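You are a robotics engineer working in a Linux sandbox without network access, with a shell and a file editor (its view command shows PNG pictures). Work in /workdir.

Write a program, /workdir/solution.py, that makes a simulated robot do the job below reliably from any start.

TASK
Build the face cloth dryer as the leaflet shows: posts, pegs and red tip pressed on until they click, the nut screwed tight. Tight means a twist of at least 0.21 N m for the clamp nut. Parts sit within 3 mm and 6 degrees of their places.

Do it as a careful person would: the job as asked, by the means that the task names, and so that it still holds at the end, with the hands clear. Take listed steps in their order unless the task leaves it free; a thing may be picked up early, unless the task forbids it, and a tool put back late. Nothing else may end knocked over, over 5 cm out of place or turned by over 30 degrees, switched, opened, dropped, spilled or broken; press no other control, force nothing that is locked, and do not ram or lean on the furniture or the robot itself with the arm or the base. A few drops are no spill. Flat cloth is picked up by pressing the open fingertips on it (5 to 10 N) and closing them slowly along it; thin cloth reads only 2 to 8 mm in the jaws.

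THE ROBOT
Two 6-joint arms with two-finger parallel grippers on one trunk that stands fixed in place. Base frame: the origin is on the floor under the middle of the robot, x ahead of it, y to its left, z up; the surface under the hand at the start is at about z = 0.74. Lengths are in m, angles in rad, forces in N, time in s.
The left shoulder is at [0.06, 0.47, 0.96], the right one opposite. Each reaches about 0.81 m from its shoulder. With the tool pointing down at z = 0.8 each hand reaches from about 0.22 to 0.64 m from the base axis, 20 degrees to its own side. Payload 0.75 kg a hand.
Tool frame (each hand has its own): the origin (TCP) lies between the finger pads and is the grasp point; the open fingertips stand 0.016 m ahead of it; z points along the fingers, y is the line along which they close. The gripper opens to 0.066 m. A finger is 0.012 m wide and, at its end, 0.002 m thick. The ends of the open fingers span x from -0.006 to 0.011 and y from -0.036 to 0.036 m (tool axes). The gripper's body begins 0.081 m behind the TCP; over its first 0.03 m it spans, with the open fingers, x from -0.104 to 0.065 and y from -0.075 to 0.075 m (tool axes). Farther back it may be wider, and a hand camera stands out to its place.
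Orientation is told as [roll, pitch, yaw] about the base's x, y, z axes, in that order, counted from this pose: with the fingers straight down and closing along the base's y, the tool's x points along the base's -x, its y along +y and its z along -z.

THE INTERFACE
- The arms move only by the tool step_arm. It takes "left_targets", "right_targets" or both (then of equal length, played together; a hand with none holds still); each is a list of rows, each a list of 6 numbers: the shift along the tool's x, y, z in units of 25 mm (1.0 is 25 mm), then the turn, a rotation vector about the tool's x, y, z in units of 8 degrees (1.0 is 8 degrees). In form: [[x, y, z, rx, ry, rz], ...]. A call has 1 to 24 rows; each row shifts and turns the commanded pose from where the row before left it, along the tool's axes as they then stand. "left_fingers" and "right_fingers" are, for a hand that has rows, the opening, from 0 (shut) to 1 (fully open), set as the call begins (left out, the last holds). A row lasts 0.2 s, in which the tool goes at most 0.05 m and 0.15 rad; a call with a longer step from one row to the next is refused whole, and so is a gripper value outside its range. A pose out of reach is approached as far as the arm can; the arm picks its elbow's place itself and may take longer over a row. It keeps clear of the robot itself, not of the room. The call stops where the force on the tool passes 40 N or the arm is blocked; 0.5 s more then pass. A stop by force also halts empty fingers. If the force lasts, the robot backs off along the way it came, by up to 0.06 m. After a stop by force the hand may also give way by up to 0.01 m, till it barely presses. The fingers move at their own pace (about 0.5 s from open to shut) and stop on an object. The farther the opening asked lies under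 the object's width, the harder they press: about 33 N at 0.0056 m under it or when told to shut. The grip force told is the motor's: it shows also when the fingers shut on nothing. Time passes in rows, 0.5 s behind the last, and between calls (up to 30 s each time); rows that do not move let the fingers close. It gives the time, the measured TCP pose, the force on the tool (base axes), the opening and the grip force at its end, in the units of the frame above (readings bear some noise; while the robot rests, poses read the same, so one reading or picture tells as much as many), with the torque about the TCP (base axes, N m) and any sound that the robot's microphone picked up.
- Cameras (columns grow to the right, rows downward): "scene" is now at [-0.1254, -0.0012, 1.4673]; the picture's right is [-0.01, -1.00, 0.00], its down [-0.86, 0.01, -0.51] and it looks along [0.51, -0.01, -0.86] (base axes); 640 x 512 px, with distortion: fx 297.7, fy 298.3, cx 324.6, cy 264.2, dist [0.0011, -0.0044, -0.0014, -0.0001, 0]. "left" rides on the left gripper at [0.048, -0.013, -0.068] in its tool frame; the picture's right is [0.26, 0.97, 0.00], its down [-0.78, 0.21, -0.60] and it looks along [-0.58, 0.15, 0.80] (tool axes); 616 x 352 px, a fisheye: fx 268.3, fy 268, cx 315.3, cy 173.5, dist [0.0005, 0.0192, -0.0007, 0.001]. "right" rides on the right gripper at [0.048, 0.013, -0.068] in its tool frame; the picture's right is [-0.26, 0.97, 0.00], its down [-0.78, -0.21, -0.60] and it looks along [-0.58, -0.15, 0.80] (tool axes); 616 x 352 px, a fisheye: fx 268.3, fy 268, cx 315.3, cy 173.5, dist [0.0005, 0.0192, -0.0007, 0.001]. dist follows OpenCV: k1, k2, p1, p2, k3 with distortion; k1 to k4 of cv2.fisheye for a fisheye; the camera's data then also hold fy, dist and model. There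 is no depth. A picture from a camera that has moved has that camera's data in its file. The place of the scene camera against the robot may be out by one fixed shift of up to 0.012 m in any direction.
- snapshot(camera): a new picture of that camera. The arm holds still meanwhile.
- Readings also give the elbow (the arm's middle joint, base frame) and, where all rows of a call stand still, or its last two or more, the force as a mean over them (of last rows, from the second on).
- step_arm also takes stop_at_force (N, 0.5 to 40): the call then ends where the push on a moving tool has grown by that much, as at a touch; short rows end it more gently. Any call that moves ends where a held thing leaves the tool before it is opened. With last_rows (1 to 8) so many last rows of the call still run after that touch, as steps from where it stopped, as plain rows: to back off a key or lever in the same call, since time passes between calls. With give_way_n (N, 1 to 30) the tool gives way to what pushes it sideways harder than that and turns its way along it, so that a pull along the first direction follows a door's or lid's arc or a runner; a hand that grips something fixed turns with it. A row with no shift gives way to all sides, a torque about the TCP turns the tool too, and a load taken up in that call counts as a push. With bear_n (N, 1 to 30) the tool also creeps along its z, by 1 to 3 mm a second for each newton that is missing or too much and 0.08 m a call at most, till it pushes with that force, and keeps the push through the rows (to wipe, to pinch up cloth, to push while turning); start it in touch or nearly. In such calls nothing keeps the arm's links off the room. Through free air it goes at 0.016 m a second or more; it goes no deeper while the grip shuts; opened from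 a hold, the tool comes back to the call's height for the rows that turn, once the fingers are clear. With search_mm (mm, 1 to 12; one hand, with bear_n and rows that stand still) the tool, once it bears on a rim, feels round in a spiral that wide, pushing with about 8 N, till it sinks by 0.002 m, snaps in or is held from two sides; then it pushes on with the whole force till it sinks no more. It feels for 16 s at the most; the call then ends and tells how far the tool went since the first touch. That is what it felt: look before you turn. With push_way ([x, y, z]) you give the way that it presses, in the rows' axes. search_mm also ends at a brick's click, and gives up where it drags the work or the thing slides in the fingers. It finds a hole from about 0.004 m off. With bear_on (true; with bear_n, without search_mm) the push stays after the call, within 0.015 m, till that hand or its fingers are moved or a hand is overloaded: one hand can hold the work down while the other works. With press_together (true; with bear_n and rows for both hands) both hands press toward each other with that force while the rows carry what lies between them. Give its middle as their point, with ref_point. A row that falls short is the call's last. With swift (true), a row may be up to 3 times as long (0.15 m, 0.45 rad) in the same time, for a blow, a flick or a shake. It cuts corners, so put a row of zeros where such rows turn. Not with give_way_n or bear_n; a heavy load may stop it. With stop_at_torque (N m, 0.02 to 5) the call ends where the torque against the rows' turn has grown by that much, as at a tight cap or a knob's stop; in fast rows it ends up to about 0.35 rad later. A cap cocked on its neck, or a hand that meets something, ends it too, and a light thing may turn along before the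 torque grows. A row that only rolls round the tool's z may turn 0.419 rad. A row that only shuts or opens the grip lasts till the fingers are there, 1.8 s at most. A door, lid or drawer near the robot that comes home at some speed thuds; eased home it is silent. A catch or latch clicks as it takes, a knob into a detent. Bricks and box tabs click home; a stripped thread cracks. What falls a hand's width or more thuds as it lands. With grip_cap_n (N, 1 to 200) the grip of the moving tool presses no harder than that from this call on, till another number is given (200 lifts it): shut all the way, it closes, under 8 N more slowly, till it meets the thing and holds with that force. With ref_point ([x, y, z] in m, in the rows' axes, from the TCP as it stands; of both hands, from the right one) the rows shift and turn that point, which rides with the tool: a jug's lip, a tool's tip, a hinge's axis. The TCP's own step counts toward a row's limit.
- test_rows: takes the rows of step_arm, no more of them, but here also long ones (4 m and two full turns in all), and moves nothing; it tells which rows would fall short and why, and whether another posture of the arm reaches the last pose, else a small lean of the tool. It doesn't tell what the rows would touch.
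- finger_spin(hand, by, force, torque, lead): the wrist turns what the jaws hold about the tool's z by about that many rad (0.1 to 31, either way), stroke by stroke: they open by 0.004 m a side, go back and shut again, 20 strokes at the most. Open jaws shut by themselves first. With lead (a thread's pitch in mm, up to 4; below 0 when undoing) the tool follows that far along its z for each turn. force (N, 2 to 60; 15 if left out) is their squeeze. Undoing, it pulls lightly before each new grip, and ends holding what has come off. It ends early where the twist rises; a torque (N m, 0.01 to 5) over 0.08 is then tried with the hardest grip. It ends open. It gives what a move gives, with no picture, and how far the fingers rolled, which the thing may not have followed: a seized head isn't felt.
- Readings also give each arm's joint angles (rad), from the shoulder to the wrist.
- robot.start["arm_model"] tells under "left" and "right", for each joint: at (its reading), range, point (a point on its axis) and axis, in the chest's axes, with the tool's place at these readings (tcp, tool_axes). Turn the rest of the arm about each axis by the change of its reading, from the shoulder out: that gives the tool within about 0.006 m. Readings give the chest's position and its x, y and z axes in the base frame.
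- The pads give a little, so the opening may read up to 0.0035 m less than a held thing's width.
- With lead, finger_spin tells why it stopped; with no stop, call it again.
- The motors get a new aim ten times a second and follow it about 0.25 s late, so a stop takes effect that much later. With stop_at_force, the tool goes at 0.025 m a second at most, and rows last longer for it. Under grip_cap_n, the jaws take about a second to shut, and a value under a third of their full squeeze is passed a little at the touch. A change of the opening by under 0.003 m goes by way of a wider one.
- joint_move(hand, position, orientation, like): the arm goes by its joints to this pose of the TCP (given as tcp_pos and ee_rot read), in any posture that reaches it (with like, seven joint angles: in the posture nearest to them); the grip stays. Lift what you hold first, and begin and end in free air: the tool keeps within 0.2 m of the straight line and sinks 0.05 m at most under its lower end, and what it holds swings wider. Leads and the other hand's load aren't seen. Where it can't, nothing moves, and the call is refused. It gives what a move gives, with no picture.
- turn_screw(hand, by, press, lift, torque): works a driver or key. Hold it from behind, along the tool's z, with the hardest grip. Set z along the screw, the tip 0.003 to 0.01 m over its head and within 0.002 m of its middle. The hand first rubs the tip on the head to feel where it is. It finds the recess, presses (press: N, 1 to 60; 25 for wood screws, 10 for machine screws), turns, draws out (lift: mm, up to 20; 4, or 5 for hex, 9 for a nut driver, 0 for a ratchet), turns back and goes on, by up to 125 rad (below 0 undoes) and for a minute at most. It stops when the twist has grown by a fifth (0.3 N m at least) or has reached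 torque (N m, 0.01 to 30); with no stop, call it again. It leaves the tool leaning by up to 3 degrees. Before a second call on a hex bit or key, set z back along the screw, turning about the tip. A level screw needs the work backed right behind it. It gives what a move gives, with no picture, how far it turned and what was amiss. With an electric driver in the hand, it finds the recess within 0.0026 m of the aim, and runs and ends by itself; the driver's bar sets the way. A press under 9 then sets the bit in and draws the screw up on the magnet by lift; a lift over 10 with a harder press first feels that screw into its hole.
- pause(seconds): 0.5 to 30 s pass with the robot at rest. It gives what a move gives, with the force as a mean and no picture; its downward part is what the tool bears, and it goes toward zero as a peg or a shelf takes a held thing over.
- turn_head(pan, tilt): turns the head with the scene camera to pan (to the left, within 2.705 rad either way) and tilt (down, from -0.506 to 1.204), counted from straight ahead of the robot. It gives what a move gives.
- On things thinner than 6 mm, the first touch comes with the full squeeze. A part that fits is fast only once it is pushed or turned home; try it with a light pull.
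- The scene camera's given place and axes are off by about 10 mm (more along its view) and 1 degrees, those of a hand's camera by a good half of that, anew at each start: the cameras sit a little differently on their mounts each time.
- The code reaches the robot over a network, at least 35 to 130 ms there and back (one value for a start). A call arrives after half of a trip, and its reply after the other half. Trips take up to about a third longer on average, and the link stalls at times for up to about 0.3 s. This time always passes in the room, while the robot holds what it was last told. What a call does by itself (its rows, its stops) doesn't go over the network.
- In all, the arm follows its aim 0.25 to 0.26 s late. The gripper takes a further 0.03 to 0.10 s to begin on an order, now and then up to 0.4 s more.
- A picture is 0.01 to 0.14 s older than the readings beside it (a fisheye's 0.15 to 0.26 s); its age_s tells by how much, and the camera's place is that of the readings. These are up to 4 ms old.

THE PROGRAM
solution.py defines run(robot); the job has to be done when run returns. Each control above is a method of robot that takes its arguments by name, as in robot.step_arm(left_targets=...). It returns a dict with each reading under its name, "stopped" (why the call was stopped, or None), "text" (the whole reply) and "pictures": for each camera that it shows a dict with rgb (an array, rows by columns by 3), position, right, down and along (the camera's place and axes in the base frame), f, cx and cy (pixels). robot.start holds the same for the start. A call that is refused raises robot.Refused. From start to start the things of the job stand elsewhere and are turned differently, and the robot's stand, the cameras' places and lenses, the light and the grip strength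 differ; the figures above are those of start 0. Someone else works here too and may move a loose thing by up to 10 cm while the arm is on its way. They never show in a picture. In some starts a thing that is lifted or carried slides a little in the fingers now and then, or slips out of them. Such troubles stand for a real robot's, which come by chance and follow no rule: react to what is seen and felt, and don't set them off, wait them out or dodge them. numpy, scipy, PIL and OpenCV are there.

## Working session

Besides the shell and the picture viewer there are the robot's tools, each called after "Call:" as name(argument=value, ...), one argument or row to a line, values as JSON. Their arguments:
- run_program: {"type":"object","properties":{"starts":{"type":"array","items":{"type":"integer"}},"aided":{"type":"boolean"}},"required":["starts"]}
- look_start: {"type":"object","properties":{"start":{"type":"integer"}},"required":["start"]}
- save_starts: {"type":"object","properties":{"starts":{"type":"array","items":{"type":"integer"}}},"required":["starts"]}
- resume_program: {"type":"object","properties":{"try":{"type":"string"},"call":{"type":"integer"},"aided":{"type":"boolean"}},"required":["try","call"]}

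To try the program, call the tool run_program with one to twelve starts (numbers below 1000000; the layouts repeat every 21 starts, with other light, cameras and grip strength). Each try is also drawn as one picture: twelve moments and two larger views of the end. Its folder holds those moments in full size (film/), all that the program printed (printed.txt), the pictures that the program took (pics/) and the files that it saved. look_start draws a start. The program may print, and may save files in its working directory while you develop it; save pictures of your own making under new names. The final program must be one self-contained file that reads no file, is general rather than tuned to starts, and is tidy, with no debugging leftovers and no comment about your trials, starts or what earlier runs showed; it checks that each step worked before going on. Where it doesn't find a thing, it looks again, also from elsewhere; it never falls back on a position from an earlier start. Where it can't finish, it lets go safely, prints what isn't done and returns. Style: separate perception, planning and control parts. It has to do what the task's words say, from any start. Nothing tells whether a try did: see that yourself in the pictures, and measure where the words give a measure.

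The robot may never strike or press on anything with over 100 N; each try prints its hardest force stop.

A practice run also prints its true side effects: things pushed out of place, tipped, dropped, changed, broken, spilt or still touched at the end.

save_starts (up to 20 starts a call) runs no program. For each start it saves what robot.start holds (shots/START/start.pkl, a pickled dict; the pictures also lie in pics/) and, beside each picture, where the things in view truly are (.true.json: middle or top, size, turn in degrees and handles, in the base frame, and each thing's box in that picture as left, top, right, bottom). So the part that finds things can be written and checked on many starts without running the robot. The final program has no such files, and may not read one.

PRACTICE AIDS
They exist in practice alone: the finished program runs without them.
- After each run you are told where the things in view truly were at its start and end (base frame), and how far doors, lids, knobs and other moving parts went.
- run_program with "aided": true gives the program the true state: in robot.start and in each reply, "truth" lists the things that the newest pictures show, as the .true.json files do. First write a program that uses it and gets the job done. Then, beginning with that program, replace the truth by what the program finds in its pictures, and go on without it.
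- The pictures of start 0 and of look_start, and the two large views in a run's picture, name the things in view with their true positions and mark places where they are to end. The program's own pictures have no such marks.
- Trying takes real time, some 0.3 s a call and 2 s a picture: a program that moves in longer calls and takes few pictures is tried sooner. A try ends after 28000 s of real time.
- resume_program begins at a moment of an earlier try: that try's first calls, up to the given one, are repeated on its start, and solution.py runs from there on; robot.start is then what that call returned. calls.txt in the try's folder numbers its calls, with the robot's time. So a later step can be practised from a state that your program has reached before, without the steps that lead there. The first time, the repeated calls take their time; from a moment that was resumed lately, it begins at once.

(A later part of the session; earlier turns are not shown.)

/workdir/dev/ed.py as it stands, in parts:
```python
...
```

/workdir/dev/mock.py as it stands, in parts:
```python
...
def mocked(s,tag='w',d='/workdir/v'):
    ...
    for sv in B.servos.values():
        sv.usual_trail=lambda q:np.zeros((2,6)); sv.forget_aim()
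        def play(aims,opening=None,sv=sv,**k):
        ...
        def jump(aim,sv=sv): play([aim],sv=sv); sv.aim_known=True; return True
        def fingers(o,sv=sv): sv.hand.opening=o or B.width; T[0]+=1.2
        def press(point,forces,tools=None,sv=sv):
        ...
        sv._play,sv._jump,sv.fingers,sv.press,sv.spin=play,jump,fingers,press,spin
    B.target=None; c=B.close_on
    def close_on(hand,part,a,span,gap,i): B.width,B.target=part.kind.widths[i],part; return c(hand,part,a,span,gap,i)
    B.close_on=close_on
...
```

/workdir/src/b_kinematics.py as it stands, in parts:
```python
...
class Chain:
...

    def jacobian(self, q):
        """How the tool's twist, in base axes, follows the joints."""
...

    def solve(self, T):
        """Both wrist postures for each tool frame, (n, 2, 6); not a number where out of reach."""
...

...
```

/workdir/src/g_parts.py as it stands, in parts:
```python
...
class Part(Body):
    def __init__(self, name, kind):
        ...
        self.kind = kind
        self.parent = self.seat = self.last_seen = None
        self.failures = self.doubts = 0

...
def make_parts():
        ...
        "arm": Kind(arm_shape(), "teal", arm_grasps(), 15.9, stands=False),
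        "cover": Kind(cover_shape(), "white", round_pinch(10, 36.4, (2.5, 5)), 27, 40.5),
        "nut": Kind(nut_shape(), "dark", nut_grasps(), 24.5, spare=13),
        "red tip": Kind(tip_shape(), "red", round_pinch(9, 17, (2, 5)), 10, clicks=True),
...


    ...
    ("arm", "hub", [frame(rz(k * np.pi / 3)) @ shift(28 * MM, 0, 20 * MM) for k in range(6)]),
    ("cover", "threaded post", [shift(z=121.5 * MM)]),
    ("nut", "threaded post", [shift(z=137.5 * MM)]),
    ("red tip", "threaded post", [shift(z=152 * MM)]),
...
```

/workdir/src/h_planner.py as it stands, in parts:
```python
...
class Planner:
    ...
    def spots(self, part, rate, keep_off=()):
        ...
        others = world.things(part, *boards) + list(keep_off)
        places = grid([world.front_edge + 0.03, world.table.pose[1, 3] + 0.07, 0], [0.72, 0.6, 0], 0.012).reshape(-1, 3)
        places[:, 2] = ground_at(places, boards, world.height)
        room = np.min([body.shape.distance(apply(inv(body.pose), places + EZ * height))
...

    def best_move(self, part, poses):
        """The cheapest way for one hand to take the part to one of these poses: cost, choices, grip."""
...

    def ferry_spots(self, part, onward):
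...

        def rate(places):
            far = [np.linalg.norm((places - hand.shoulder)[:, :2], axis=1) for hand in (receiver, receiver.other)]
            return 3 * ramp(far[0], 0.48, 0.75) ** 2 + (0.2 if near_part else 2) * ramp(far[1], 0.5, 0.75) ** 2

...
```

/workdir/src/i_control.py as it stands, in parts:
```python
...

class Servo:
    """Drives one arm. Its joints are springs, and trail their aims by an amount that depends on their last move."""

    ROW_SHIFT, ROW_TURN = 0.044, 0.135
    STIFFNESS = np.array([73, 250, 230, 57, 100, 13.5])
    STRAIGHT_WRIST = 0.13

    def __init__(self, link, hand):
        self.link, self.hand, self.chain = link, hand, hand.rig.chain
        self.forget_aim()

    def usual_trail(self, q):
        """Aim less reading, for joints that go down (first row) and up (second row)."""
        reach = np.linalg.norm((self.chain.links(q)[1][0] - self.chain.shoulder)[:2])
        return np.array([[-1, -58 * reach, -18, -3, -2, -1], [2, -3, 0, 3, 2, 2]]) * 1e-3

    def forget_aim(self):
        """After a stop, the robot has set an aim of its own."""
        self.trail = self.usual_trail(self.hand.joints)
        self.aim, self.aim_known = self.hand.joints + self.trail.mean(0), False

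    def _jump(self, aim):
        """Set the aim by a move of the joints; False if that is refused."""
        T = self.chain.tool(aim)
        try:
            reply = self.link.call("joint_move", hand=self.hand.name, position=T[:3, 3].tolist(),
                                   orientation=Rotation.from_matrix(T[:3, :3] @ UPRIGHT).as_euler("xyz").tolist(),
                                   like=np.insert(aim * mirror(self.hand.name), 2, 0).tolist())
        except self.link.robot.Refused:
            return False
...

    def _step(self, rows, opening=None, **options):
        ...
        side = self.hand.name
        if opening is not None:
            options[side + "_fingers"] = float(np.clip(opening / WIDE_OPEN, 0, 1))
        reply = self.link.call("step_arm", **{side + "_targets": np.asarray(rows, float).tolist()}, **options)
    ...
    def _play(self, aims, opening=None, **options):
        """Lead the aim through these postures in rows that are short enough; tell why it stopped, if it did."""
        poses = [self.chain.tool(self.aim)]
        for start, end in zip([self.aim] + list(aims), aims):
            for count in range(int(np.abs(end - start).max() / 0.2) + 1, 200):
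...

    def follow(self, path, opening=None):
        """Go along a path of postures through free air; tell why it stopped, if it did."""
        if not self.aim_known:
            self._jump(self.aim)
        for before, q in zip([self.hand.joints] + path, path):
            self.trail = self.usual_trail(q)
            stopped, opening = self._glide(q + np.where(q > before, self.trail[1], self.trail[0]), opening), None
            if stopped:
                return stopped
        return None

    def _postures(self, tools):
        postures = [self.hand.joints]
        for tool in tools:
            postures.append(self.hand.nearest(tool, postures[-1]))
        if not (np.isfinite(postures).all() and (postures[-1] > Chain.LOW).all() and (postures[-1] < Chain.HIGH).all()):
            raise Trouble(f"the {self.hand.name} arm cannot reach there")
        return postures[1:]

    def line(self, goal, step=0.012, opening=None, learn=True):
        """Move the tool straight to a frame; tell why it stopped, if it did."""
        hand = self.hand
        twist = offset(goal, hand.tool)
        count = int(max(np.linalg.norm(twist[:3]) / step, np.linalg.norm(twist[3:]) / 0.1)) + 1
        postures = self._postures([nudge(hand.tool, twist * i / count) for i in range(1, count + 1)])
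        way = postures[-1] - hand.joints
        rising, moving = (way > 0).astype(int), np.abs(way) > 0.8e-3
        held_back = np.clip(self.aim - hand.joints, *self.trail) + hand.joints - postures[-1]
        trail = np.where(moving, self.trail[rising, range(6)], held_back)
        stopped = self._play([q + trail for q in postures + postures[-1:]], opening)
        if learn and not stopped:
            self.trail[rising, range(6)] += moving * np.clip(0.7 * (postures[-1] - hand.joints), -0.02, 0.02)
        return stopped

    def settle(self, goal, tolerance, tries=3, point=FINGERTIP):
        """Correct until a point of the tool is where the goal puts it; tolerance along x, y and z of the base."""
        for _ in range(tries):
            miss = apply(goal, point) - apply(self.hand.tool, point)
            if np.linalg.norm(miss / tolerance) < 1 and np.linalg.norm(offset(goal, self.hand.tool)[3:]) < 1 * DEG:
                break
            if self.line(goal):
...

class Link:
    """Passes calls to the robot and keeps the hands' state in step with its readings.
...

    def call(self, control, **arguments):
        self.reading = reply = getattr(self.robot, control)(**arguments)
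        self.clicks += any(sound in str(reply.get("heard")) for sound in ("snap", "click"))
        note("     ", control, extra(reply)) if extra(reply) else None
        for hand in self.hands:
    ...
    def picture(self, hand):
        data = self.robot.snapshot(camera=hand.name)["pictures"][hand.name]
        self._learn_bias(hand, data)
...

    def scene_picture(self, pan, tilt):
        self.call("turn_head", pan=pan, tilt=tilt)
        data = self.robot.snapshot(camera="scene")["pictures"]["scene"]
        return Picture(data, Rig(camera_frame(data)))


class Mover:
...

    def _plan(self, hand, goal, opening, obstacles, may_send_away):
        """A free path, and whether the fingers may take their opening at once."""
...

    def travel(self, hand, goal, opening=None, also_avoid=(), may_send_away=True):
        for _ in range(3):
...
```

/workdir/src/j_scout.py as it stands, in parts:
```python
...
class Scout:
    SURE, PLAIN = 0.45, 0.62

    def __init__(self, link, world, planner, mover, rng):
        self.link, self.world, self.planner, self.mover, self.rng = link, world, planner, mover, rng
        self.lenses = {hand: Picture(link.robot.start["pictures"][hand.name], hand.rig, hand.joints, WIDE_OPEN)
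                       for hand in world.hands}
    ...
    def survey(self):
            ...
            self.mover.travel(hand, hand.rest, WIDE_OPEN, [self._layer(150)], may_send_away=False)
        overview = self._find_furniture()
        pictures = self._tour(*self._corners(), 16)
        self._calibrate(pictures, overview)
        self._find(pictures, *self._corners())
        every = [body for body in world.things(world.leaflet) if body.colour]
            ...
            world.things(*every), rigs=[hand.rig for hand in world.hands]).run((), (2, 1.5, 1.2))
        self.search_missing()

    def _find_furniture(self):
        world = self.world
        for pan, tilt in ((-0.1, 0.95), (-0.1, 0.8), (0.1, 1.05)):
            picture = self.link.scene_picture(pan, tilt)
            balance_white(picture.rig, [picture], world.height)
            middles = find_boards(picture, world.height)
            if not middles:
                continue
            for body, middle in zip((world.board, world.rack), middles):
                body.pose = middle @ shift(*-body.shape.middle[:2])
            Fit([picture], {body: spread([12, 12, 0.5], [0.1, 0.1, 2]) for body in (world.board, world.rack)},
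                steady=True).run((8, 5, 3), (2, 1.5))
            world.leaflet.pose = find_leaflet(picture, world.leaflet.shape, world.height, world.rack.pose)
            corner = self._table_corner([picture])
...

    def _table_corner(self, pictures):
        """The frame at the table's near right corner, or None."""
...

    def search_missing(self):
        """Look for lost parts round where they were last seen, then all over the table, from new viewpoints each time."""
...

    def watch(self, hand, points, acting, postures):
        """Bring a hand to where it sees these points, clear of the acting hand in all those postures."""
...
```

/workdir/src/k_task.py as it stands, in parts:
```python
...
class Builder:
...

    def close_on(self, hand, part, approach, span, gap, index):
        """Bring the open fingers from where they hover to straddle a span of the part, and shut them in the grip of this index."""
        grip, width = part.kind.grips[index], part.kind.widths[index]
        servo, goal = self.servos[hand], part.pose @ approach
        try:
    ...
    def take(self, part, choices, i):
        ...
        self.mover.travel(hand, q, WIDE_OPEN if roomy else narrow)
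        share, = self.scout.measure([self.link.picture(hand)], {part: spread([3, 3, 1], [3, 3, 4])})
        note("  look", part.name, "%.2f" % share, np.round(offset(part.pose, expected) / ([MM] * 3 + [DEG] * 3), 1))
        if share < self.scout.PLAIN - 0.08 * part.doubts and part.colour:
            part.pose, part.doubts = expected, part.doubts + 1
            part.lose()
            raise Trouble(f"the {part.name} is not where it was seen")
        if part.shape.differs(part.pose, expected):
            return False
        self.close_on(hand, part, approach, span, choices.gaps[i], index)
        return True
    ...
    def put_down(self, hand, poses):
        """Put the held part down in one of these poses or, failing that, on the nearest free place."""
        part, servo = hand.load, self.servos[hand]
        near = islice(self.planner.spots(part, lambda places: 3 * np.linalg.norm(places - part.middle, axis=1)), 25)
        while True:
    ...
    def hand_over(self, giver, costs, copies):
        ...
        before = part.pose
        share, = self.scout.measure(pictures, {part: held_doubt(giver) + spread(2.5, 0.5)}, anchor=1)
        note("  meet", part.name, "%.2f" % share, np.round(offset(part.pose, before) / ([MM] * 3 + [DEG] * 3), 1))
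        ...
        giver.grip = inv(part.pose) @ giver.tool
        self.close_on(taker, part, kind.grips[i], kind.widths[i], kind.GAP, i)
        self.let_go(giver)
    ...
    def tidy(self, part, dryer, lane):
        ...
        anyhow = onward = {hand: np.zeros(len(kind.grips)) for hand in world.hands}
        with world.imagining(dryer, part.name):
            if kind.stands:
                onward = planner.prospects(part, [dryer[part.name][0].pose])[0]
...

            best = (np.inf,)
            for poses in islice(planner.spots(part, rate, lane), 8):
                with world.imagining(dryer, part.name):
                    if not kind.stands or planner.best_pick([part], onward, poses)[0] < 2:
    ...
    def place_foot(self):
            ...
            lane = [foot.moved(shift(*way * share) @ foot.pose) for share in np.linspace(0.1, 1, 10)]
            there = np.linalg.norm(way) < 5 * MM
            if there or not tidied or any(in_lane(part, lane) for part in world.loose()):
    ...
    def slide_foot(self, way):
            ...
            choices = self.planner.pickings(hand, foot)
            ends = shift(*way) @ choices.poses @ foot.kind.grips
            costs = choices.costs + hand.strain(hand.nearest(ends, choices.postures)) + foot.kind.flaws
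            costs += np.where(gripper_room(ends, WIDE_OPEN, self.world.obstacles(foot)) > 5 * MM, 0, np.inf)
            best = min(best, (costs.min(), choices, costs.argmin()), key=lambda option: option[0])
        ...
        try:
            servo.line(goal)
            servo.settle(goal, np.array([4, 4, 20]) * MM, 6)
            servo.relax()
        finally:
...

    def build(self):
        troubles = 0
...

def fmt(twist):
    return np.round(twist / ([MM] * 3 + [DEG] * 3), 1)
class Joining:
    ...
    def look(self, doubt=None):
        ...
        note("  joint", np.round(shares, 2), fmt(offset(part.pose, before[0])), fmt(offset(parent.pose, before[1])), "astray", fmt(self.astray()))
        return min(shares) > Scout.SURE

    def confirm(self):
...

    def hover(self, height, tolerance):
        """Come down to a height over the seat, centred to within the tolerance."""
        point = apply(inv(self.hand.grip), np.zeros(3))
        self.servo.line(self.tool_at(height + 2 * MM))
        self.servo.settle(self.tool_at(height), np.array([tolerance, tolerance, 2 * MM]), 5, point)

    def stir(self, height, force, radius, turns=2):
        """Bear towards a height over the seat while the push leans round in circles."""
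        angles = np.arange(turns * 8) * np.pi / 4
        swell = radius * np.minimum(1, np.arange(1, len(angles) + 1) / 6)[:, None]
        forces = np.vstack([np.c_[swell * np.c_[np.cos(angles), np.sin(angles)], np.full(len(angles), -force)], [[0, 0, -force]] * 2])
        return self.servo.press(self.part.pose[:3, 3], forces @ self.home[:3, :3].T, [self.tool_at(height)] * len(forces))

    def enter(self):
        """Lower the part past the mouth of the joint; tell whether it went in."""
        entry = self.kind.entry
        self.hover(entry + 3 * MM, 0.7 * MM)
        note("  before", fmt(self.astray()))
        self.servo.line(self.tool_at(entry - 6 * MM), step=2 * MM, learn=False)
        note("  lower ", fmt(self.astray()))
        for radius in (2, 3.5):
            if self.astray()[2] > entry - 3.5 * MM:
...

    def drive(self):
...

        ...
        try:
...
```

```bash
cd /workdir/dev; [ -d /workdir/v/src_ctx7 ] || cp -r /workdir/src /workdir/v/src_ctx7; cat > e80.py <<'E'
from ed import sub
sub('b_kinematics.py',
(('    def jacobian(','    def solve('),'''    def jacobian(self, q, point):
        """How a point that rides with the tool, and the tool's turn, follow the joints; in base axes."""
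        elbow, wrist, T = (x[0] for x in self.links(q))
        side, fore = rz(q[0])[:, 1], unit(wrist - elbow)
        axes = np.array([EZ, side, side, fore, rot(fore * q[3]) @ side, T[:3, 2]])
        pivots = np.array([self.shoulder, self.shoulder, elbow, wrist, wrist, wrist])
        return np.vstack([np.cross(axes, point - pivots).T, axes.T])

'''))
sub('i_control.py',
(('class Servo:','    def _jump('),'''class Servo:
    """Drives one arm. Its joints are springs with friction: each stands still while its aim lies within a dead band."""

    ROW_SHIFT, ROW_TURN, ROW_ROLL = 0.044, 0.135, 0.4
    STIFFNESS = np.array([73, 250, 230, 57, 100, 13.5])
    UNSTEADINESS = np.array([1.2, 2.5, 2.5, 1.8, 1.8, 1.8]) * 1e-3
    STRAIGHT_WRIST = 0.13

    def __init__(self, link, hand):
        self.link, self.hand, self.chain = link, hand, hand.rig.chain
        self.learnt = np.zeros((2, 6))
        self.forget_aim()

    def dead_band(self, q):
        """Aim less reading, for joints that go down (first row) and up (second row); the hand's weight shifts and widens it."""
        lever = self.chain.jacobian(q, apply(self.chain.tool(q), EZ * -0.1))[2]
        half = [1.5, 1, 8, 2, 2.5, 2] + np.abs(lever) * [0, 26, 0, 20, 0, 0]
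        return (lever * [0, 41, 24, 60, 50, 0] + [-half, half]) * 1e-3 + self.learnt

    def _lead(self, q, going):
        """The aim that takes each joint to q as it goes down (-1), stands (0) or goes up (1)."""
        down, up = self.dead_band(q)
        return q + (up + down) / 2 + going * (up - down) / 2

    def forget_aim(self):
        """After a stop, the robot has set an aim of its own."""
        self.aim, self.aim_known = self._lead(self.hand.joints, 0), False

'''),
('''        if opening is not None:
            options[side''','''        if opening is not None:
            options[side'''),
('''        poses = [self.chain.tool(self.aim)]
''','''        if not self.aim_known:
            self._jump(self.aim)
        poses = [self.chain.tool(self.aim)]
'''),
(('    def follow(','class Link:'),'''    def follow(self, path, opening=None):
        """Go along a path of postures through free air; tell why it stopped, if it did."""
        self.learnt *= 0.5
        for before, q in zip([self.hand.joints] + path, path):
            stopped, opening = self._glide(self._lead(q, np.sign(q - before)), opening), None
            if stopped:
                return stopped
        return None

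    def _postures(self, tools):
        postures = [self.hand.joints]
        for tool in tools:
            postures.append(self.hand.nearest(tool, postures[-1]))
        if not (np.isfinite(postures).all() and (postures[-1] > Chain.LOW).all() and (postures[-1] < Chain.HIGH).all()):
            raise Trouble(f"the {self.hand.name} arm cannot reach there")
        return np.array(postures)

    def line(self, goal, step=0.012, opening=None):
        """Move the tool straight to a frame; tell why it stopped, if it did."""
        hand = self.hand
        twist = offset(goal, hand.tool)
        count = int(max(np.linalg.norm(twist[:3]) / step, np.linalg.norm(twist[3:]) / 0.1)) + 1
        postures = self._postures([nudge(hand.tool, twist * i / count) for i in range(1, count + 1)])
        going = np.clip(np.diff(postures, axis=0) * count / 2e-3, -1, 1)
        aims = [self._lead(q, sense) for q, sense in zip(postures[1:], going)]
        return self._play(aims + aims[-1:], opening)

    def _correction(self, goal, tolerance, point):
        """The joints' steps toward a frame, and the miss in units of the tolerance along x, y and z of the base.

        A joint that moves brings in its own unsteadiness, so only those move that gain more than that.
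        """
        hand, weights = self.hand, 1 / np.r_[tolerance, [0.9 * DEG] * 3]
        miss = weights * np.r_[apply(goal, point) - apply(hand.tool, point), offset(goal, hand.tool)[3:]]
        effects = weights[:, None] * self.chain.jacobian(hand.joints, apply(hand.tool, point))
        moving = np.array(list(product((0, 1), repeat=6)))
        steps = np.linalg.pinv(effects * moving[:, None], rcond=3e-3) @ miss * moving
        left = ((steps @ effects.T - miss) ** 2).sum(1) + moving @ ((effects * self.UNSTEADINESS) ** 2).sum(0)
        return steps[1 + left[1:].argmin()], np.linalg.norm(miss)

    def settle(self, goal, tolerance, tries=3, point=FINGERTIP):
        """In free air, correct until a point of the tool is where the goal puts it, and learn the dead bands meanwhile."""
        for _ in range(tries):
            step, miss = self._correction(goal, tolerance, point)
            if miss < 1:
                break
            q, going = self.hand.joints + step, np.sign(step)
            aim = self._lead(q, going)
            if not self._jump(aim) and self._play([aim] * 2):
                raise Trouble(f"the {self.hand.name} hand is blocked")
            self.learnt += np.clip(q - self.hand.joints, -0.012, 0.012) * (0.45 * np.abs(going) + np.outer([-0.1, 0.1], going))

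    def touch(self, goal, tolerance, point):
        """Make a short, exact move that may end in a light touch."""
        step, _ = self._correction(goal, tolerance, point)
        return self._play([self._lead(self.hand.joints + share * step, np.sign(step)) for share in (0.5, 1, 1)])

    def press(self, point, forces, ways, tool=None):
        """Push through a point with one force after another, by aiming past a tool frame or the present one.

        Each force comes with the way in which the work may yield, and the joints' friction is made up for along that way.
        """
        q = self.hand.joints if tool is None else self._postures([tool])[1]
        effects = self.chain.jacobian(q, point)
        going = np.clip(ways @ np.linalg.pinv(effects, rcond=1e-2)[:, :3].T / 0.7, -1, 1)
        return self._play(self._lead(q, going) + forces @ effects[:3] / self.STIFFNESS)

    def relax(self):
        """Take the strain out of an arm that is held by what it grips or touches."""
        self._play([self._lead(self.hand.joints, 0)] * 2)

    def roll(self, angle, step=ROW_ROLL, **options):
        """Turn the wrist about the tool's axis; tell why it stopped, if it did."""
        if not self.aim_known:
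            self._jump(self.aim)
        count = min(int(abs(angle) / step) + 1, 23)
        self.aim = self.aim + [0, 0, 0, 0, 0, angle]
        return self._step([[0, 0, 0, 0, 0, angle / count / (8 * DEG)]] * count + [[0] * 6], **options)

    def twist(self, torque):
        """Bear on with a torque about the tool's axis; tell the torque that is kept up once the work has yielded."""
        before = self.hand.joints[5]
        self._play([self._lead(self.hand.joints, np.eye(6)[5]) + np.eye(6)[5] * torque / self.STIFFNESS] * 3)
        return torque - (self.hand.joints[5] - before) * self.STIFFNESS[5]

    def fingers(self, opening, **options):
        self._step(np.zeros((1, 6)), opening, **options)


'''),
('''        self.clicks += any(sound in str(reply.get("heard")) for sound in ("snap", "click"))
''','''        self._listen(reply)
'''),
('''    def call(self, control''','''    def _listen(self, reply):
        self.clicks += any(sound in str(reply.get("heard")) for sound in ("snap", "click"))
        return reply

    def call(self, control'''),
('data = self.robot.snapshot(camera=hand.name)["pictures"]','data = self._listen(self.robot.snapshot(camera=hand.name))["pictures"]'),
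)
E
python e80.py; grep -n "_glide" -A12 ../src/i_control.py | head -16
```

```text
108:    def _glide(self, aim, opening):
109-        """Lead the aim straight to a posture; by the joints while the wrist is too straight for rows."""
110-        start, way = self.aim, aim - self.aim
111-        enter, leave = np.sort((np.array([-1, 1]) * self.STRAIGHT_WRIST - start[4]) / (way[4] or 1e-9)).clip(0, 1)
112-        if enter == leave:
113-            return self._play([aim] * 2, opening)
114-        stopped = self._play([start + enter * way], opening) if enter or opening is not None else None
115-        for share in np.linspace(enter, leave, int((leave - enter) * np.abs(way).max() / 0.5) + 2)[1:]:
116-            if not stopped and not self._jump(start + share * way):
117-                stopped = self._play([start + share * way]) if self.aim_known else "a move of the joints failed"
118-        return stopped or (self._play([aim] * 2) if leave < 1 else None)
119-
120-    def follow(self, path, opening=None):
--
124:            stopped, opening = self._glide(self._lead(q, np.sign(q - before)), opening), None
125-            if stopped:
```

```bash
cd /workdir/dev; cat > e81.py <<'E'
from ed import sub
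sub('g_parts.py',
('27, 40.5),','26.5, 40),'),('nut_grasps(), 24.5,','nut_grasps(), 24,'),('shift(z=121.5 * MM)','shift(z=122 * MM)'),('shift(z=137.5 * MM)','shift(z=138 * MM)'))
sub('h_planner.py',
('''        places = grid([world.front_edge + 0.03, world.table.pose[1, 3] + 0.07, 0], [0.72, 0.6, 0], 0.012).reshape(-1, 3)
''','''        places = apply(world.table.pose, grid([0.03, 0.05 + shape.radius, 0], [0.5, 1.08 - shape.radius, 0], 0.012).reshape(-1, 3))
'''),
('''    def best_move(self''','''    def handy_spots(self, part, hand, site, keep_off=()):
        """Free places that are easy for this hand, not far from the part and not near the dryer's site."""
        def rate(places):
            reach = np.linalg.norm((places - hand.shoulder)[:, :2], axis=1)
            from_site, from_part = (np.linalg.norm((places - point)[:, :2], axis=1) for point in (site, part.middle))
            return 8 * np.abs(reach - 0.42) + 2 * ramp(from_site, 0.3, 0.1) + from_part

        return self.spots(part, rate, keep_off)

    def best_move(self'''))
sub('i_control.py',
('''    def scene_picture(self, pan, tilt):
        self.call("turn_head", pan=pan, tilt=tilt)
        data = self.robot.snapshot(camera="scene")["pictures"]["scene"]
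        return Picture(data, Rig(camera_frame(data)))
''','''    def scene_picture(self, rig=None):
        data = self._listen(self.robot.snapshot(camera="scene"))["pictures"]["scene"]
        arms = [body for hand in self.hands for body in hand.bodies()]
        return Picture(data, rig or Rig(camera_frame(data)), other_hands=arms)
'''),
(('    def _plan(','    def travel('),'''    def _get_clear(self, hand, obstacles):
        """Draw a hand back or up if that gives it more room."""
        tools = np.array([shift(z=up) @ hand.tool @ shift(z=-back) for up, back in ((0, 0), (0, 0.03), (0.03, 0), (0.03, 0.03), (0.07, 0))])
        postures = np.nan_to_num(hand.nearest(tools, hand.joints))
        best = np.where(np.isfinite(hand.strain(postures)), hand.room(postures, obstacles, 12 * MM), -1).argmax()
        if best:
            self.servos[hand].line(tools[best])

    def _plan(self, hand, goal, opening, obstacles, may_send_away):
        """A free path, and whether the fingers may take their opening at once."""
        remedies = [lambda: self.rest(hand.other)] * may_send_away + [lambda: self._get_clear(hand, obstacles + hand.other.bodies())]
        while True:
            present, path = hand.opening, None
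            at_once = opening is not None and (opening < present or hand.room(hand.joints[None], obstacles, 0.04)[0] > 0.03)
            hand.opening = max(opening, present) if at_once else present
            if len(remedies) < 2 or hand.room(goal[None], hand.other.bodies())[0] > 15 * MM:
                path = find_path(hand, goal, obstacles + hand.other.bodies(), self.world.front_edge, self.rng)
            hand.opening = present
            if path:
                return path, at_once
            if not remedies:
                raise Trouble(f"there is no free way for the {hand.name} arm")
            remedies.pop(0)()

'''))
sub('j_scout.py',
('SURE, PLAIN = 0.45, 0.62','SURE, PLAIN = 0.45, 0.57'),
('''        self.lenses = {''','''        self.overview = None
        self.lenses = {'''),
('''        overview = self._find_furniture()
        pictures = self._tour(*self._corners(), 16)
        self._calibrate(pictures, overview)
''','''        self.overview = self._find_furniture()
        pictures = self._tour(*self._corners(), 16)
        self._calibrate(pictures, self.overview)
'''),
('''        self.search_missing()

''','''        if self.missing():
            self._search(*self._corners(), 12)

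'''),
('''            picture = self.link.scene_picture(pan, tilt)
            balance_white(picture.rig, [picture], world.height)
            middles = find_boards(picture, world.height)
            if not middles:
                continue
            for body, middle in zip((world.board, world.rack), middles):
                body.pose = middle @ shift(*-body.shape.middle[:2])
            Fit([picture], {body: spread([12, 12, 0.5], [0.1, 0.1, 2]) for body in (world.board, world.rack)},
                steady=True).run((8, 5, 3), (2, 1.5))
''','''            self.link.call("turn_head", pan=pan, tilt=tilt)
            picture = self.link.scene_picture()
            balance_white(picture.rig, [picture], world.height)
            boards = self._boards_in(picture)
            if not boards:
                continue
            world.board.pose, world.rack.pose = (board.pose for board in boards)
'''),
('''    def _table_corner(''','''    def _boards_in(self, picture):
        """Copies of the board and of the rack, placed where the picture shows them; none if it does not."""
        world = self.world
        boards = [body.moved(middle @ shift(*-body.shape.middle[:2]))
                  for body, middle in zip((world.board, world.rack), find_boards(picture, world.height) or ())]
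        if boards:
            Fit([picture], {body: spread([12, 12, 0.5], [0.1, 0.1, 2]) for body in boards}, steady=True).run((8, 5, 3), (2, 1.5))
        return boards

    def _table_corner('''),
(('    def search_missing(','    def watch('),'''    def _search(self, low, high, count):
        """Look for the missing parts on a stretch of the table, from new viewpoints."""
        low, high = np.maximum(low, self._corners()[0]), np.minimum(high, self._corners()[1])
        if (high > low).all():
            note(" search", [part.name for part in self.missing()], low, high)
            self._find(self._tour(low, high, count), low, high)

    def _follow_boards(self):
        """If someone has moved a board, measure it anew, with all that lay on it."""
        world = self.world
        for hand in world.hands:
            self.mover.rest(hand)
        picture = self.link.scene_picture(self.overview.rig)
        for board, seen in zip((world.board, world.rack), self._boards_in(picture)):
            change, others = seen.pose @ inv(board.pose), world.built()
            corners = apply(board.pose, board.shape.corners[-1])
            note(" board", board.name, np.abs(apply(change, corners) - corners).max(), support([picture], seen, others), support([picture], board, others))
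            if np.abs(apply(change, corners) - corners).max() < 12 * MM or (
                    support([picture], seen, others)[0] < support([picture], board, others)[0] + 0.1):
                continue
            riders = [part for part in world.loose() if ground_at(part.middle[None], [board], 0.0)[0]]
            for body in [board] + riders:
                body.pose = change @ body.pose
            low, high = board.middle[:2] - 0.22, board.middle[:2] + 0.22
            pictures = self._tour(np.maximum(low, self._corners()[0]), high, 10)
            Fit(pictures, {board: spread([8, 8, 0.3], [0.1, 0.1, 1.5])}, steady=True).run((20, 12, 8, 5), (3, 2, 1.5, 1.2))
            for part in riders:
                part.pose = board.pose @ inv(seen.pose) @ part.pose
            for part in world.loose():
                if part.colour and (np.abs(part.middle - board.middle) < 0.21).all():
                    part.pose = None
            self._find(pictures, np.maximum(low, self._corners()[0]), high)

    def search_missing(self, wanted):
        """Look for parts that were just lost, first near by; and all over the table if none of the wanted name is at hand."""
        world = self.world
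        lost = [part for part in self.missing() if part.last_seen is not None]
        if lost or not any(hand.load for hand in world.hands):
            self._follow_boards()
        for part in lost:
            if part.pose is None:
                self._search(part.last_seen[:2] - 0.14, part.last_seen[:2] + 0.14, 5)
            part.last_seen = None
        spare = [part for part in world.parts[wanted] if part.pose is not None and not part.parent]
        if not spare or world.foot.pose is None or any(part.pose is None for part in lost):
            self._search(*self._corners(), 12)

    def measure(self, pictures, doubts, anchor=0, reconsider=False):
        """Fit bodies to the pictures, exactly so in one picture's frame; tell how well each is confirmed."""
        world = self.world
        Fit(pictures, doubts, world.things(*doubts), anchor=pictures[anchor], jitter=7).lock_on(self.rng).run((), (1.5, 1.2, 1.2))
        for body in doubts:
            if reconsider and body.shape.spine is not None and not body.parent:
                Judge(pictures, body, world.things()).reconsider(body)
        return [support(pictures, body, world.things(body))[0] for body in doubts]

'''))
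sub('k_task.py',
(('    def close_on(','        servo, goal = '),'''    def close_on(self, hand, part, grip, width, gap, approach=None, span=None):
        """Bring the open fingers from where they hover to a grip, or askew of it to straddle a wider span, and shut them."""
        approach, span = (grip, width) if approach is None else (approach, span)
'''),
('{part: spread([3, 3, 1], [3, 3, 4])})','{part: spread([3, 3, 1], [3, 3, 4])}, reconsider=True)'),
('''0.08 * part.doubts and part.colour:
            part.pose, part.doubts = expected, part.doubts + 1
            part.lose()
''','''0.08 * part.doubts:
            part.pose, part.doubts = expected, part.doubts + 1
            if part.colour:
                part.lose()
'''),
('self.close_on(hand, part, approach, span, choices.gaps[i], index)','self.close_on(hand, part, part.kind.grips[index], part.kind.widths[index], choices.gaps[i], approach, span)'),
('self.planner.spots(part, lambda places: 3 * np.linalg.norm(places - part.middle, axis=1)), 25)','self.planner.handy_spots(part, hand, self.world.foot.middle), 25)'),
('failing that, on the nearest free place','failing that, on a free place'),
('spread(2.5, 0.5)}, anchor=1)','spread(2.5, 0.5)}, anchor=1, reconsider=True)'),
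('kind.grips[i], kind.widths[i], kind.GAP, i)','kind.grips[i], kind.widths[i], kind.GAP)'),
(('''
            def rate(places):
                reach''','''                with world.imagining(dryer, part.name):
                    if not kind'''),'''            best = (np.inf,)
            for poses in islice(planner.handy_spots(part, receiver, dryer["foot"][0].middle, lane), 8):
'''),
('there = np.linalg.norm(way) < 5 * MM','there = np.linalg.norm(way) < 8 * MM'),
('''            ends = shift(*way) @ choices.poses @ foot.kind.grips
            costs = choices.costs + hand.strain(hand.nearest(ends, choices.postures)) + foot.kind.flaws
''','''            costs, postures = choices.costs + foot.kind.flaws, choices.postures
            for share in np.linspace(0.1, 1, 10):
                ends = shift(*way * share) @ choices.poses @ foot.kind.grips
                postures, before = hand.nearest(ends, postures), postures
                costs += np.where(np.abs(postures - before).max(1) < 0.4, 0.15 * hand.strain(postures), np.inf)
'''),
('''            servo.line(goal)
            servo.settle(goal, np.array([4, 4, 20]) * MM, 6)
''','''            beyond = np.zeros(3)
            for _ in range(4):
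                if servo.line(shift(*beyond) @ goal) or np.linalg.norm((goal - hand.tool)[:2, 3]) < 3 * MM:
                    break
                beyond += (goal - hand.tool)[:3, 3] * [1.2, 1.2, 0.5]
'''),
(('    def build(self):','def fmt('),'''    def recover(self, troubles):
        """Put down what is not wanted or keeps failing in its present grip, and look for what is missing."""
        world = self.world
        if world.surveyed and world.open_steps():
            wanted = world.open_steps()[0][0] if world.foot_placed else "foot"
            for hand in world.hands:
                if hand.load and (hand.load.name != wanted or troubles % 3 == 0):
                    self.put_down(hand, [])
            self.scout.search_missing(wanted)
            if world.foot.pose is None:
                raise Trouble("the foot is not to be found")

    def build(self):
        troubles = 0
        while troubles < self.PATIENCE:
            try:
                if troubles:
                    self.recover(troubles)
                if not self.next_step():
                    break
                troubles = 0
            except Trouble as trouble:
                print("trying again:", trouble)
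                troubles += 1
        for hand in self.world.hands:
            self.mover.rest(hand)


'''),
('''        return min(shares) > Scout.SURE
''','''        return min(shares[:1 + self.watched]) > Scout.SURE
'''),
(('    def hover(self',None),'''    def hover(self, height, tolerance):
        """Come to a height over the seat, centred to within the tolerance."""
        self.servo.settle(self.tool_at(height), np.array([tolerance, tolerance, 2 * MM]), 4, inv(self.hand.grip)[:3, 3])

    def push(self, height, force):
        """Bear toward a height over the seat while the push leans round in a circle, so that the bevels guide the part."""
        around, axes = np.vstack([np.c_[regular(10, 1.0), np.zeros(10)], np.zeros((2, 3))]), self.home[:3, :3].T
        forces = min(0.3 * force, 2.5) * around - force * EZ
        self.servo.press(self.part.pose[:3, 3], forces @ axes, (around - EZ) @ axes, self.tool_at(height))
        note("  push %2d" % force, fmt(self.astray()))

    def enter(self):
        """Set the part on the mouth of the joint and push; tell whether it went in."""
        entry = self.kind.entry
        self.hover(entry + 3.5 * MM, 0.8 * MM)
        note("  hover  ", fmt(self.astray()))
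        self.servo.touch(self.tool_at(entry - 2 * MM), np.array([0.5, 0.5, 1.5]) * MM, inv(self.hand.grip)[:3, 3])
        note("  touch  ", fmt(self.astray()))
        for force in (4, 9):
            self.push(entry - 2 * MM, force)
            if self.astray()[2] < entry - 4 * MM:
                return True
        return False

    def insert(self):
        kind = self.kind
        if kind.clear > kind.entry:
            self.servo.line(self.tool_at(kind.clear + 8 * MM))
            self.confirm()
            self.hover(kind.clear + 4 * MM, 1.2 * MM)
        for _ in range(6):
            self.servo.line(self.tool_at(kind.entry + 7 * MM))
            self.confirm()
            if self.enter():
                return
        raise Trouble(f"the {self.part.name} does not go in")

    @property
    def fast(self):
        return self.link.clicks > self.clicks

    def drive(self, forces=(4, 8, 13, 19, 26)):
        """Push the part down to its seat, harder only where it sticks, and on till it clicks if it is one that does."""
        level = 0
        for _ in range(10):
            height = self.astray()[2]
            self.push(max(height - 6 * MM, 0), forces[level])
            if self.fast if self.kind.clicks else level and self.astray()[2] < 2 * MM:
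                break
            level += self.astray()[2] > height - 1.5 * MM or self.astray()[2] < 3 * MM
            if level == len(forces):
                break
        self.servo.relax()

    def fasten(self):
        """Drive the part home and let go; tell whether it is then seen to be home."""
        self.drive()
        self.builder.let_go(self.hand, self.choice.gaps[0])
        self.check()
        return self.astray()[2] < 2.5 * MM and (self.fast or not self.kind.clicks)

    def check(self):
        """Look at the part once the fingers have let go of it."""
        seen = self.look(spread([2, 2, 4], [2, 2, 4]))
        note("  RESULT", self.part.name, seen, "clicks", self.link.clicks - self.clicks, fmt(self.astray()))
        if not (seen or self.fast):
            self.part.lose()
            raise Trouble(f"the {self.part.name} is not on its seat")

    def run(self):
        hand, part = self.hand, self.part
        self.approach()
        try:
            self.insert()
            for _ in range(3):
                if self.fasten():
                    part.parent, part.seat = self.parent, self.seat
                    return
                self.builder.close_on(hand, part, hand.grip, hand.width, self.choice.gaps[0])
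            raise Trouble(f"the {part.name} does not go home")
        except Trouble:
            if hand.load:
                self.servo.line(raised(hand.tool, self.kind.lift - self.astray()[2]))
            raise


class Screwing(Joining):
    """Sets the nut on its thread, runs it down with a light grip and turns it tight with a firm one."""

    TIGHT, TORQUE = 0.26, 0.33
    LIGHT_GRIP, FULL_GRIP = 10, 200

    def sweep(self):
        postures = super().sweep()
        return postures[:1] + [q + [0, 0, 0, 0, 0, roll] for q in postures[:2] for roll in np.arange(1, 8) * np.pi / 4] + postures[1:]

    def roll_range(self):
        """How far the wrist can roll back and on from where it is."""
        rolls, reach = np.arange(1, 62)[:, None] * np.eye(6)[5] * 0.1, []
        for sense in (-1, 1):
            free = np.isfinite(self.hand.strain(self.hand.joints + [0, 0, 0, 0, np.sign(self.hand.joints[4]) * 0.02, 0] + sense * rolls))
            reach.append(sense * 0.1 * max(free.argmin() - 1, 0))
        return reach

    def bear(self):
        down = -self.home[None, :3, 2].repeat(2, 0)
        self.servo.press(self.part.pose[:3, 3], 3 * down, down)

    def regrip(self):
        """Let go, roll back, look, and take the nut lightly with the wrist's axis on the rod's."""
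        hand, part, servo = self.hand, self.part, self.servo
        servo.relax()
        hand.load = None
        servo.fingers(hand.width + 16 * MM)
        servo.roll(self.roll_range()[0])
        if not self.look(spread([1, 1, 3], [1.5, 1.5, 1])):
            part.lose()
            raise Trouble("the nut is not on its thread")
        upright = turn_onto(hand.tool[:3, 2], -self.home[:3, 2]) @ hand.tool[:3, :3]
        tip = EZ * FINGERTIP[2]
        goal = frame(upright, apply(self.home, EZ * (self.astray()[2] + 4.5 * MM))) @ shift(*-tip)
        servo.settle(goal, np.array([0.8, 0.8, 1.3]) * MM, 4, tip)
        servo.fingers(0, grip_cap_n=self.LIGHT_GRIP)
        note("  regrip", fmt(offset(goal, hand.tool)), "%.1f" % (hand.opening / MM))
        hand.load, hand.grip = part, inv(part.pose) @ hand.tool

    def tighten(self):
        """Turn slowly with a firm grip; tell whether the nut then withstands the torque."""
        self.servo.fingers(0, grip_cap_n=self.FULL_GRIP)
        while self.roll_range()[1] > 0.6:
            if self.servo.roll(0.5, 0.025, stop_at_torque=self.TORQUE):
                for _ in range(5):
                    kept = self.servo.twist(self.TORQUE)
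                    note("  twist %.3f" % kept, self.hand.joints[5], self.link.reading[self.hand.name + "_wrist_torque"])
                    if kept > self.TIGHT:
                        return True
            note("  slow", self.hand.joints[5], self.link.reading[self.hand.name + "_wrist_torque"])
        return False

    def fasten(self):
        hand, servo = self.hand, self.servo
        self.drive((4, 8))
        try:
            for stroke in range(14):
                self.bear()
                stopped = servo.roll(self.roll_range()[1], stop_at_torque=0.15)
                note("  STROKE", stroke, stopped, hand.joints[5], fmt(self.astray()), self.link.reading[hand.name + "_wrist_torque"])
                if stopped and self.astray()[2] < 3 * MM and self.tighten():
                    break
                self.regrip()
            else:
                raise Trouble("the nut does not come tight")
            servo.relax()
        finally:
            servo.fingers(0 if hand.load else hand.opening, grip_cap_n=self.FULL_GRIP)
        self.builder.let_go(hand, self.choice.gaps[0])
        self.check()
        return True
'''))
E
python e81.py; grep -n "def regular" -A4 ../src/a_geometry.py; grep -n "^class Body" -A22 ../src/d_vision.py ../src/a_geometry.py | cut -d- -f3- | head -40; grep -n "corners" ../src/a_geometry.py | head
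```

```text
116:def regular(corners, radius, phase=0.0):
117-    a = phase + 2 * np.pi * np.arange(corners) / corners
118-    return radius * np.stack([np.cos(a), np.sin(a)], 1)
119-
120-
../src/d_vision.py:197:class Body:
    """A thing with a shape, a colour and a pose in the base frame."""

    def __init__(self, name, shape, colour=None, pose=None):
        self.name, self.shape, self.colour, self.pose = name, shape, colour, pose

    def moved(self, pose):
        return Body(self.name, self.shape, self.colour, pose)

    @property
    def middle(self):
        return apply(self.pose, self.shape.middle)


class Edges:
    """The samples of a shape's edges that one picture can show."""

    def __init__(self, picture, shape, pose, blockers=(), outline_only=False, known=None):
        camera = picture.pose
        eye, to_camera = apply(inv(pose), camera[:3, 3]), inv(camera) @ pose
        points, outward, seen, outline = shape.edges_from(eye)
        keep = np.flatnonzero(seen & outline if outline_only else seen)
        local = apply(to_camera, points[keep])
116:def regular(corners, radius, phase=0.0):
117:    a = phase + 2 * np.pi * np.arange(corners) / corners
147:        self.corners = []
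170:    def solid(self, corners, at=np.eye(4)):
171:        corners = apply(at, corners) * MM
172:        self.corners.append(corners)
173:        box = np.c_[np.vstack([np.eye(3), -np.eye(3)]), np.r_[-corners.max(0), corners.min(0)]]
174:        self.planes.append(np.unique(np.vstack([ConvexHull(corners).equations, box]).round(7) + 0.0, axis=0))
226:        every = np.vstack(self.corners)
237:        for corners, planes in zip(self.corners, self.planes):
```

```bash
cd /workdir/dev; cat > e82.py <<'E'
from ed import sub
sub('j_scout.py',
('''            riders = [part for part in world.loose() if ground_at(part.middle[None], [board], 0.0)[0]]
''','''            lying = world.loose(*(hand.load for hand in world.hands))
            riders = [part for part in lying if ground_at(part.middle[None], [board], 0.0)[0]]
'''),
('''            for part in world.loose():
                if part.colour and''','''            for part in lying:
                if part.colour and'''))
sub('g_parts.py',('self.parent = self.seat = self.last_seen = None','self.parent = self.seat = self.last_seen = self.fault = None'))
sub('k_task.py',
('''        except Trouble:
            if hand.load:
                self.servo.line(raised(hand.tool, self.kind.lift - self.astray()[2]))
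            raise
''','''        except Trouble as trouble:
            if self.fast and part.pose is not None:
                part.parent, part.seat, part.fault = self.parent, self.seat, str(trouble)
                self.builder.let_go(hand, self.choice.gaps[0])
            elif hand.load:
                self.servo.line(raised(hand.tool, self.kind.lift - self.astray()[2]))
            raise
'''),
('''    LIGHT_GRIP, FULL_GRIP = 10, 200

''','''    LIGHT_GRIP, FULL_GRIP = 10, 200

    @property
    def fast(self):
        return self.part.pose is not None and self.astray()[2] < 5 * MM

'''))
sub('/workdir/dev/mock.py',
('sv.usual_trail=lambda q:np.zeros((2,6)); sv.forget_aim()','sv.dead_band=lambda q:np.zeros((2,6)); sv.forget_aim(); sv.aim_known=True'),
('def fingers(o,sv=sv)','def fingers(o,sv=sv,**k)'),
(('        def press(','    B.target=None'),'''        def press(*a,**k): T[0]+=1
        def roll(a,step=.4,sv=sv,**k):
            sv._play([sv.aim+[0,0,0,0,0,a]]); return 'torque' if k else None
        sv._play,sv._jump,sv.fingers,sv.press,sv.roll=play,jump,fingers,press,roll
    def push(J,h,f):
        J.servo.line(J.tool_at(max(h-4*MM,0))); T[0]+=2; B.link.clicks+=h<4*MM and J.kind.clicks
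    core.Joining.push=push; B.link.reading={h+'_wrist_torque':0 for h in ('left','right')}
'''),
('def close_on(hand,part,a,span,gap,i): B.width,B.target=part.kind.widths[i],part; return c(hand,part,a,span,gap,i)','def close_on(hand,part,g,w,*a): B.width,B.target=w,part; return c(hand,part,g,w,*a)'))
E
python e82.py; (timeout 500 python mock.py 2 4 & timeout 500 python mock.py 5 6; wait) 2>&1 | cut -c1-400
```

```text
2 1284s 74c open [] meets 11 looks 24 hits [] ['the nut does not come tight']
5 1294s 81c open [] meets 10 looks 23 hits ['board', 'board'] ['the nut does not come tight']
6 1145s 42c open [('peg', 1)] meets 7 looks 21 hits ['board', 'board'] ['no peg is to be found', 'the nut does not come tight']
4 1468s 89c open [] meets 12 looks 27 hits ['rack', 'rack', 'wall', 'wall'] ['the nut does not come tight', 'there is no free way for the left arm']
```

```bash
cd /workdir; cat > solution.py <<'E'
import sys; sys.path.insert(0,'/workdir/dev')
from harness import *
def run(robot):
    stages(robot, few=True, limit=1400)
E
```

```text
(no output)
```

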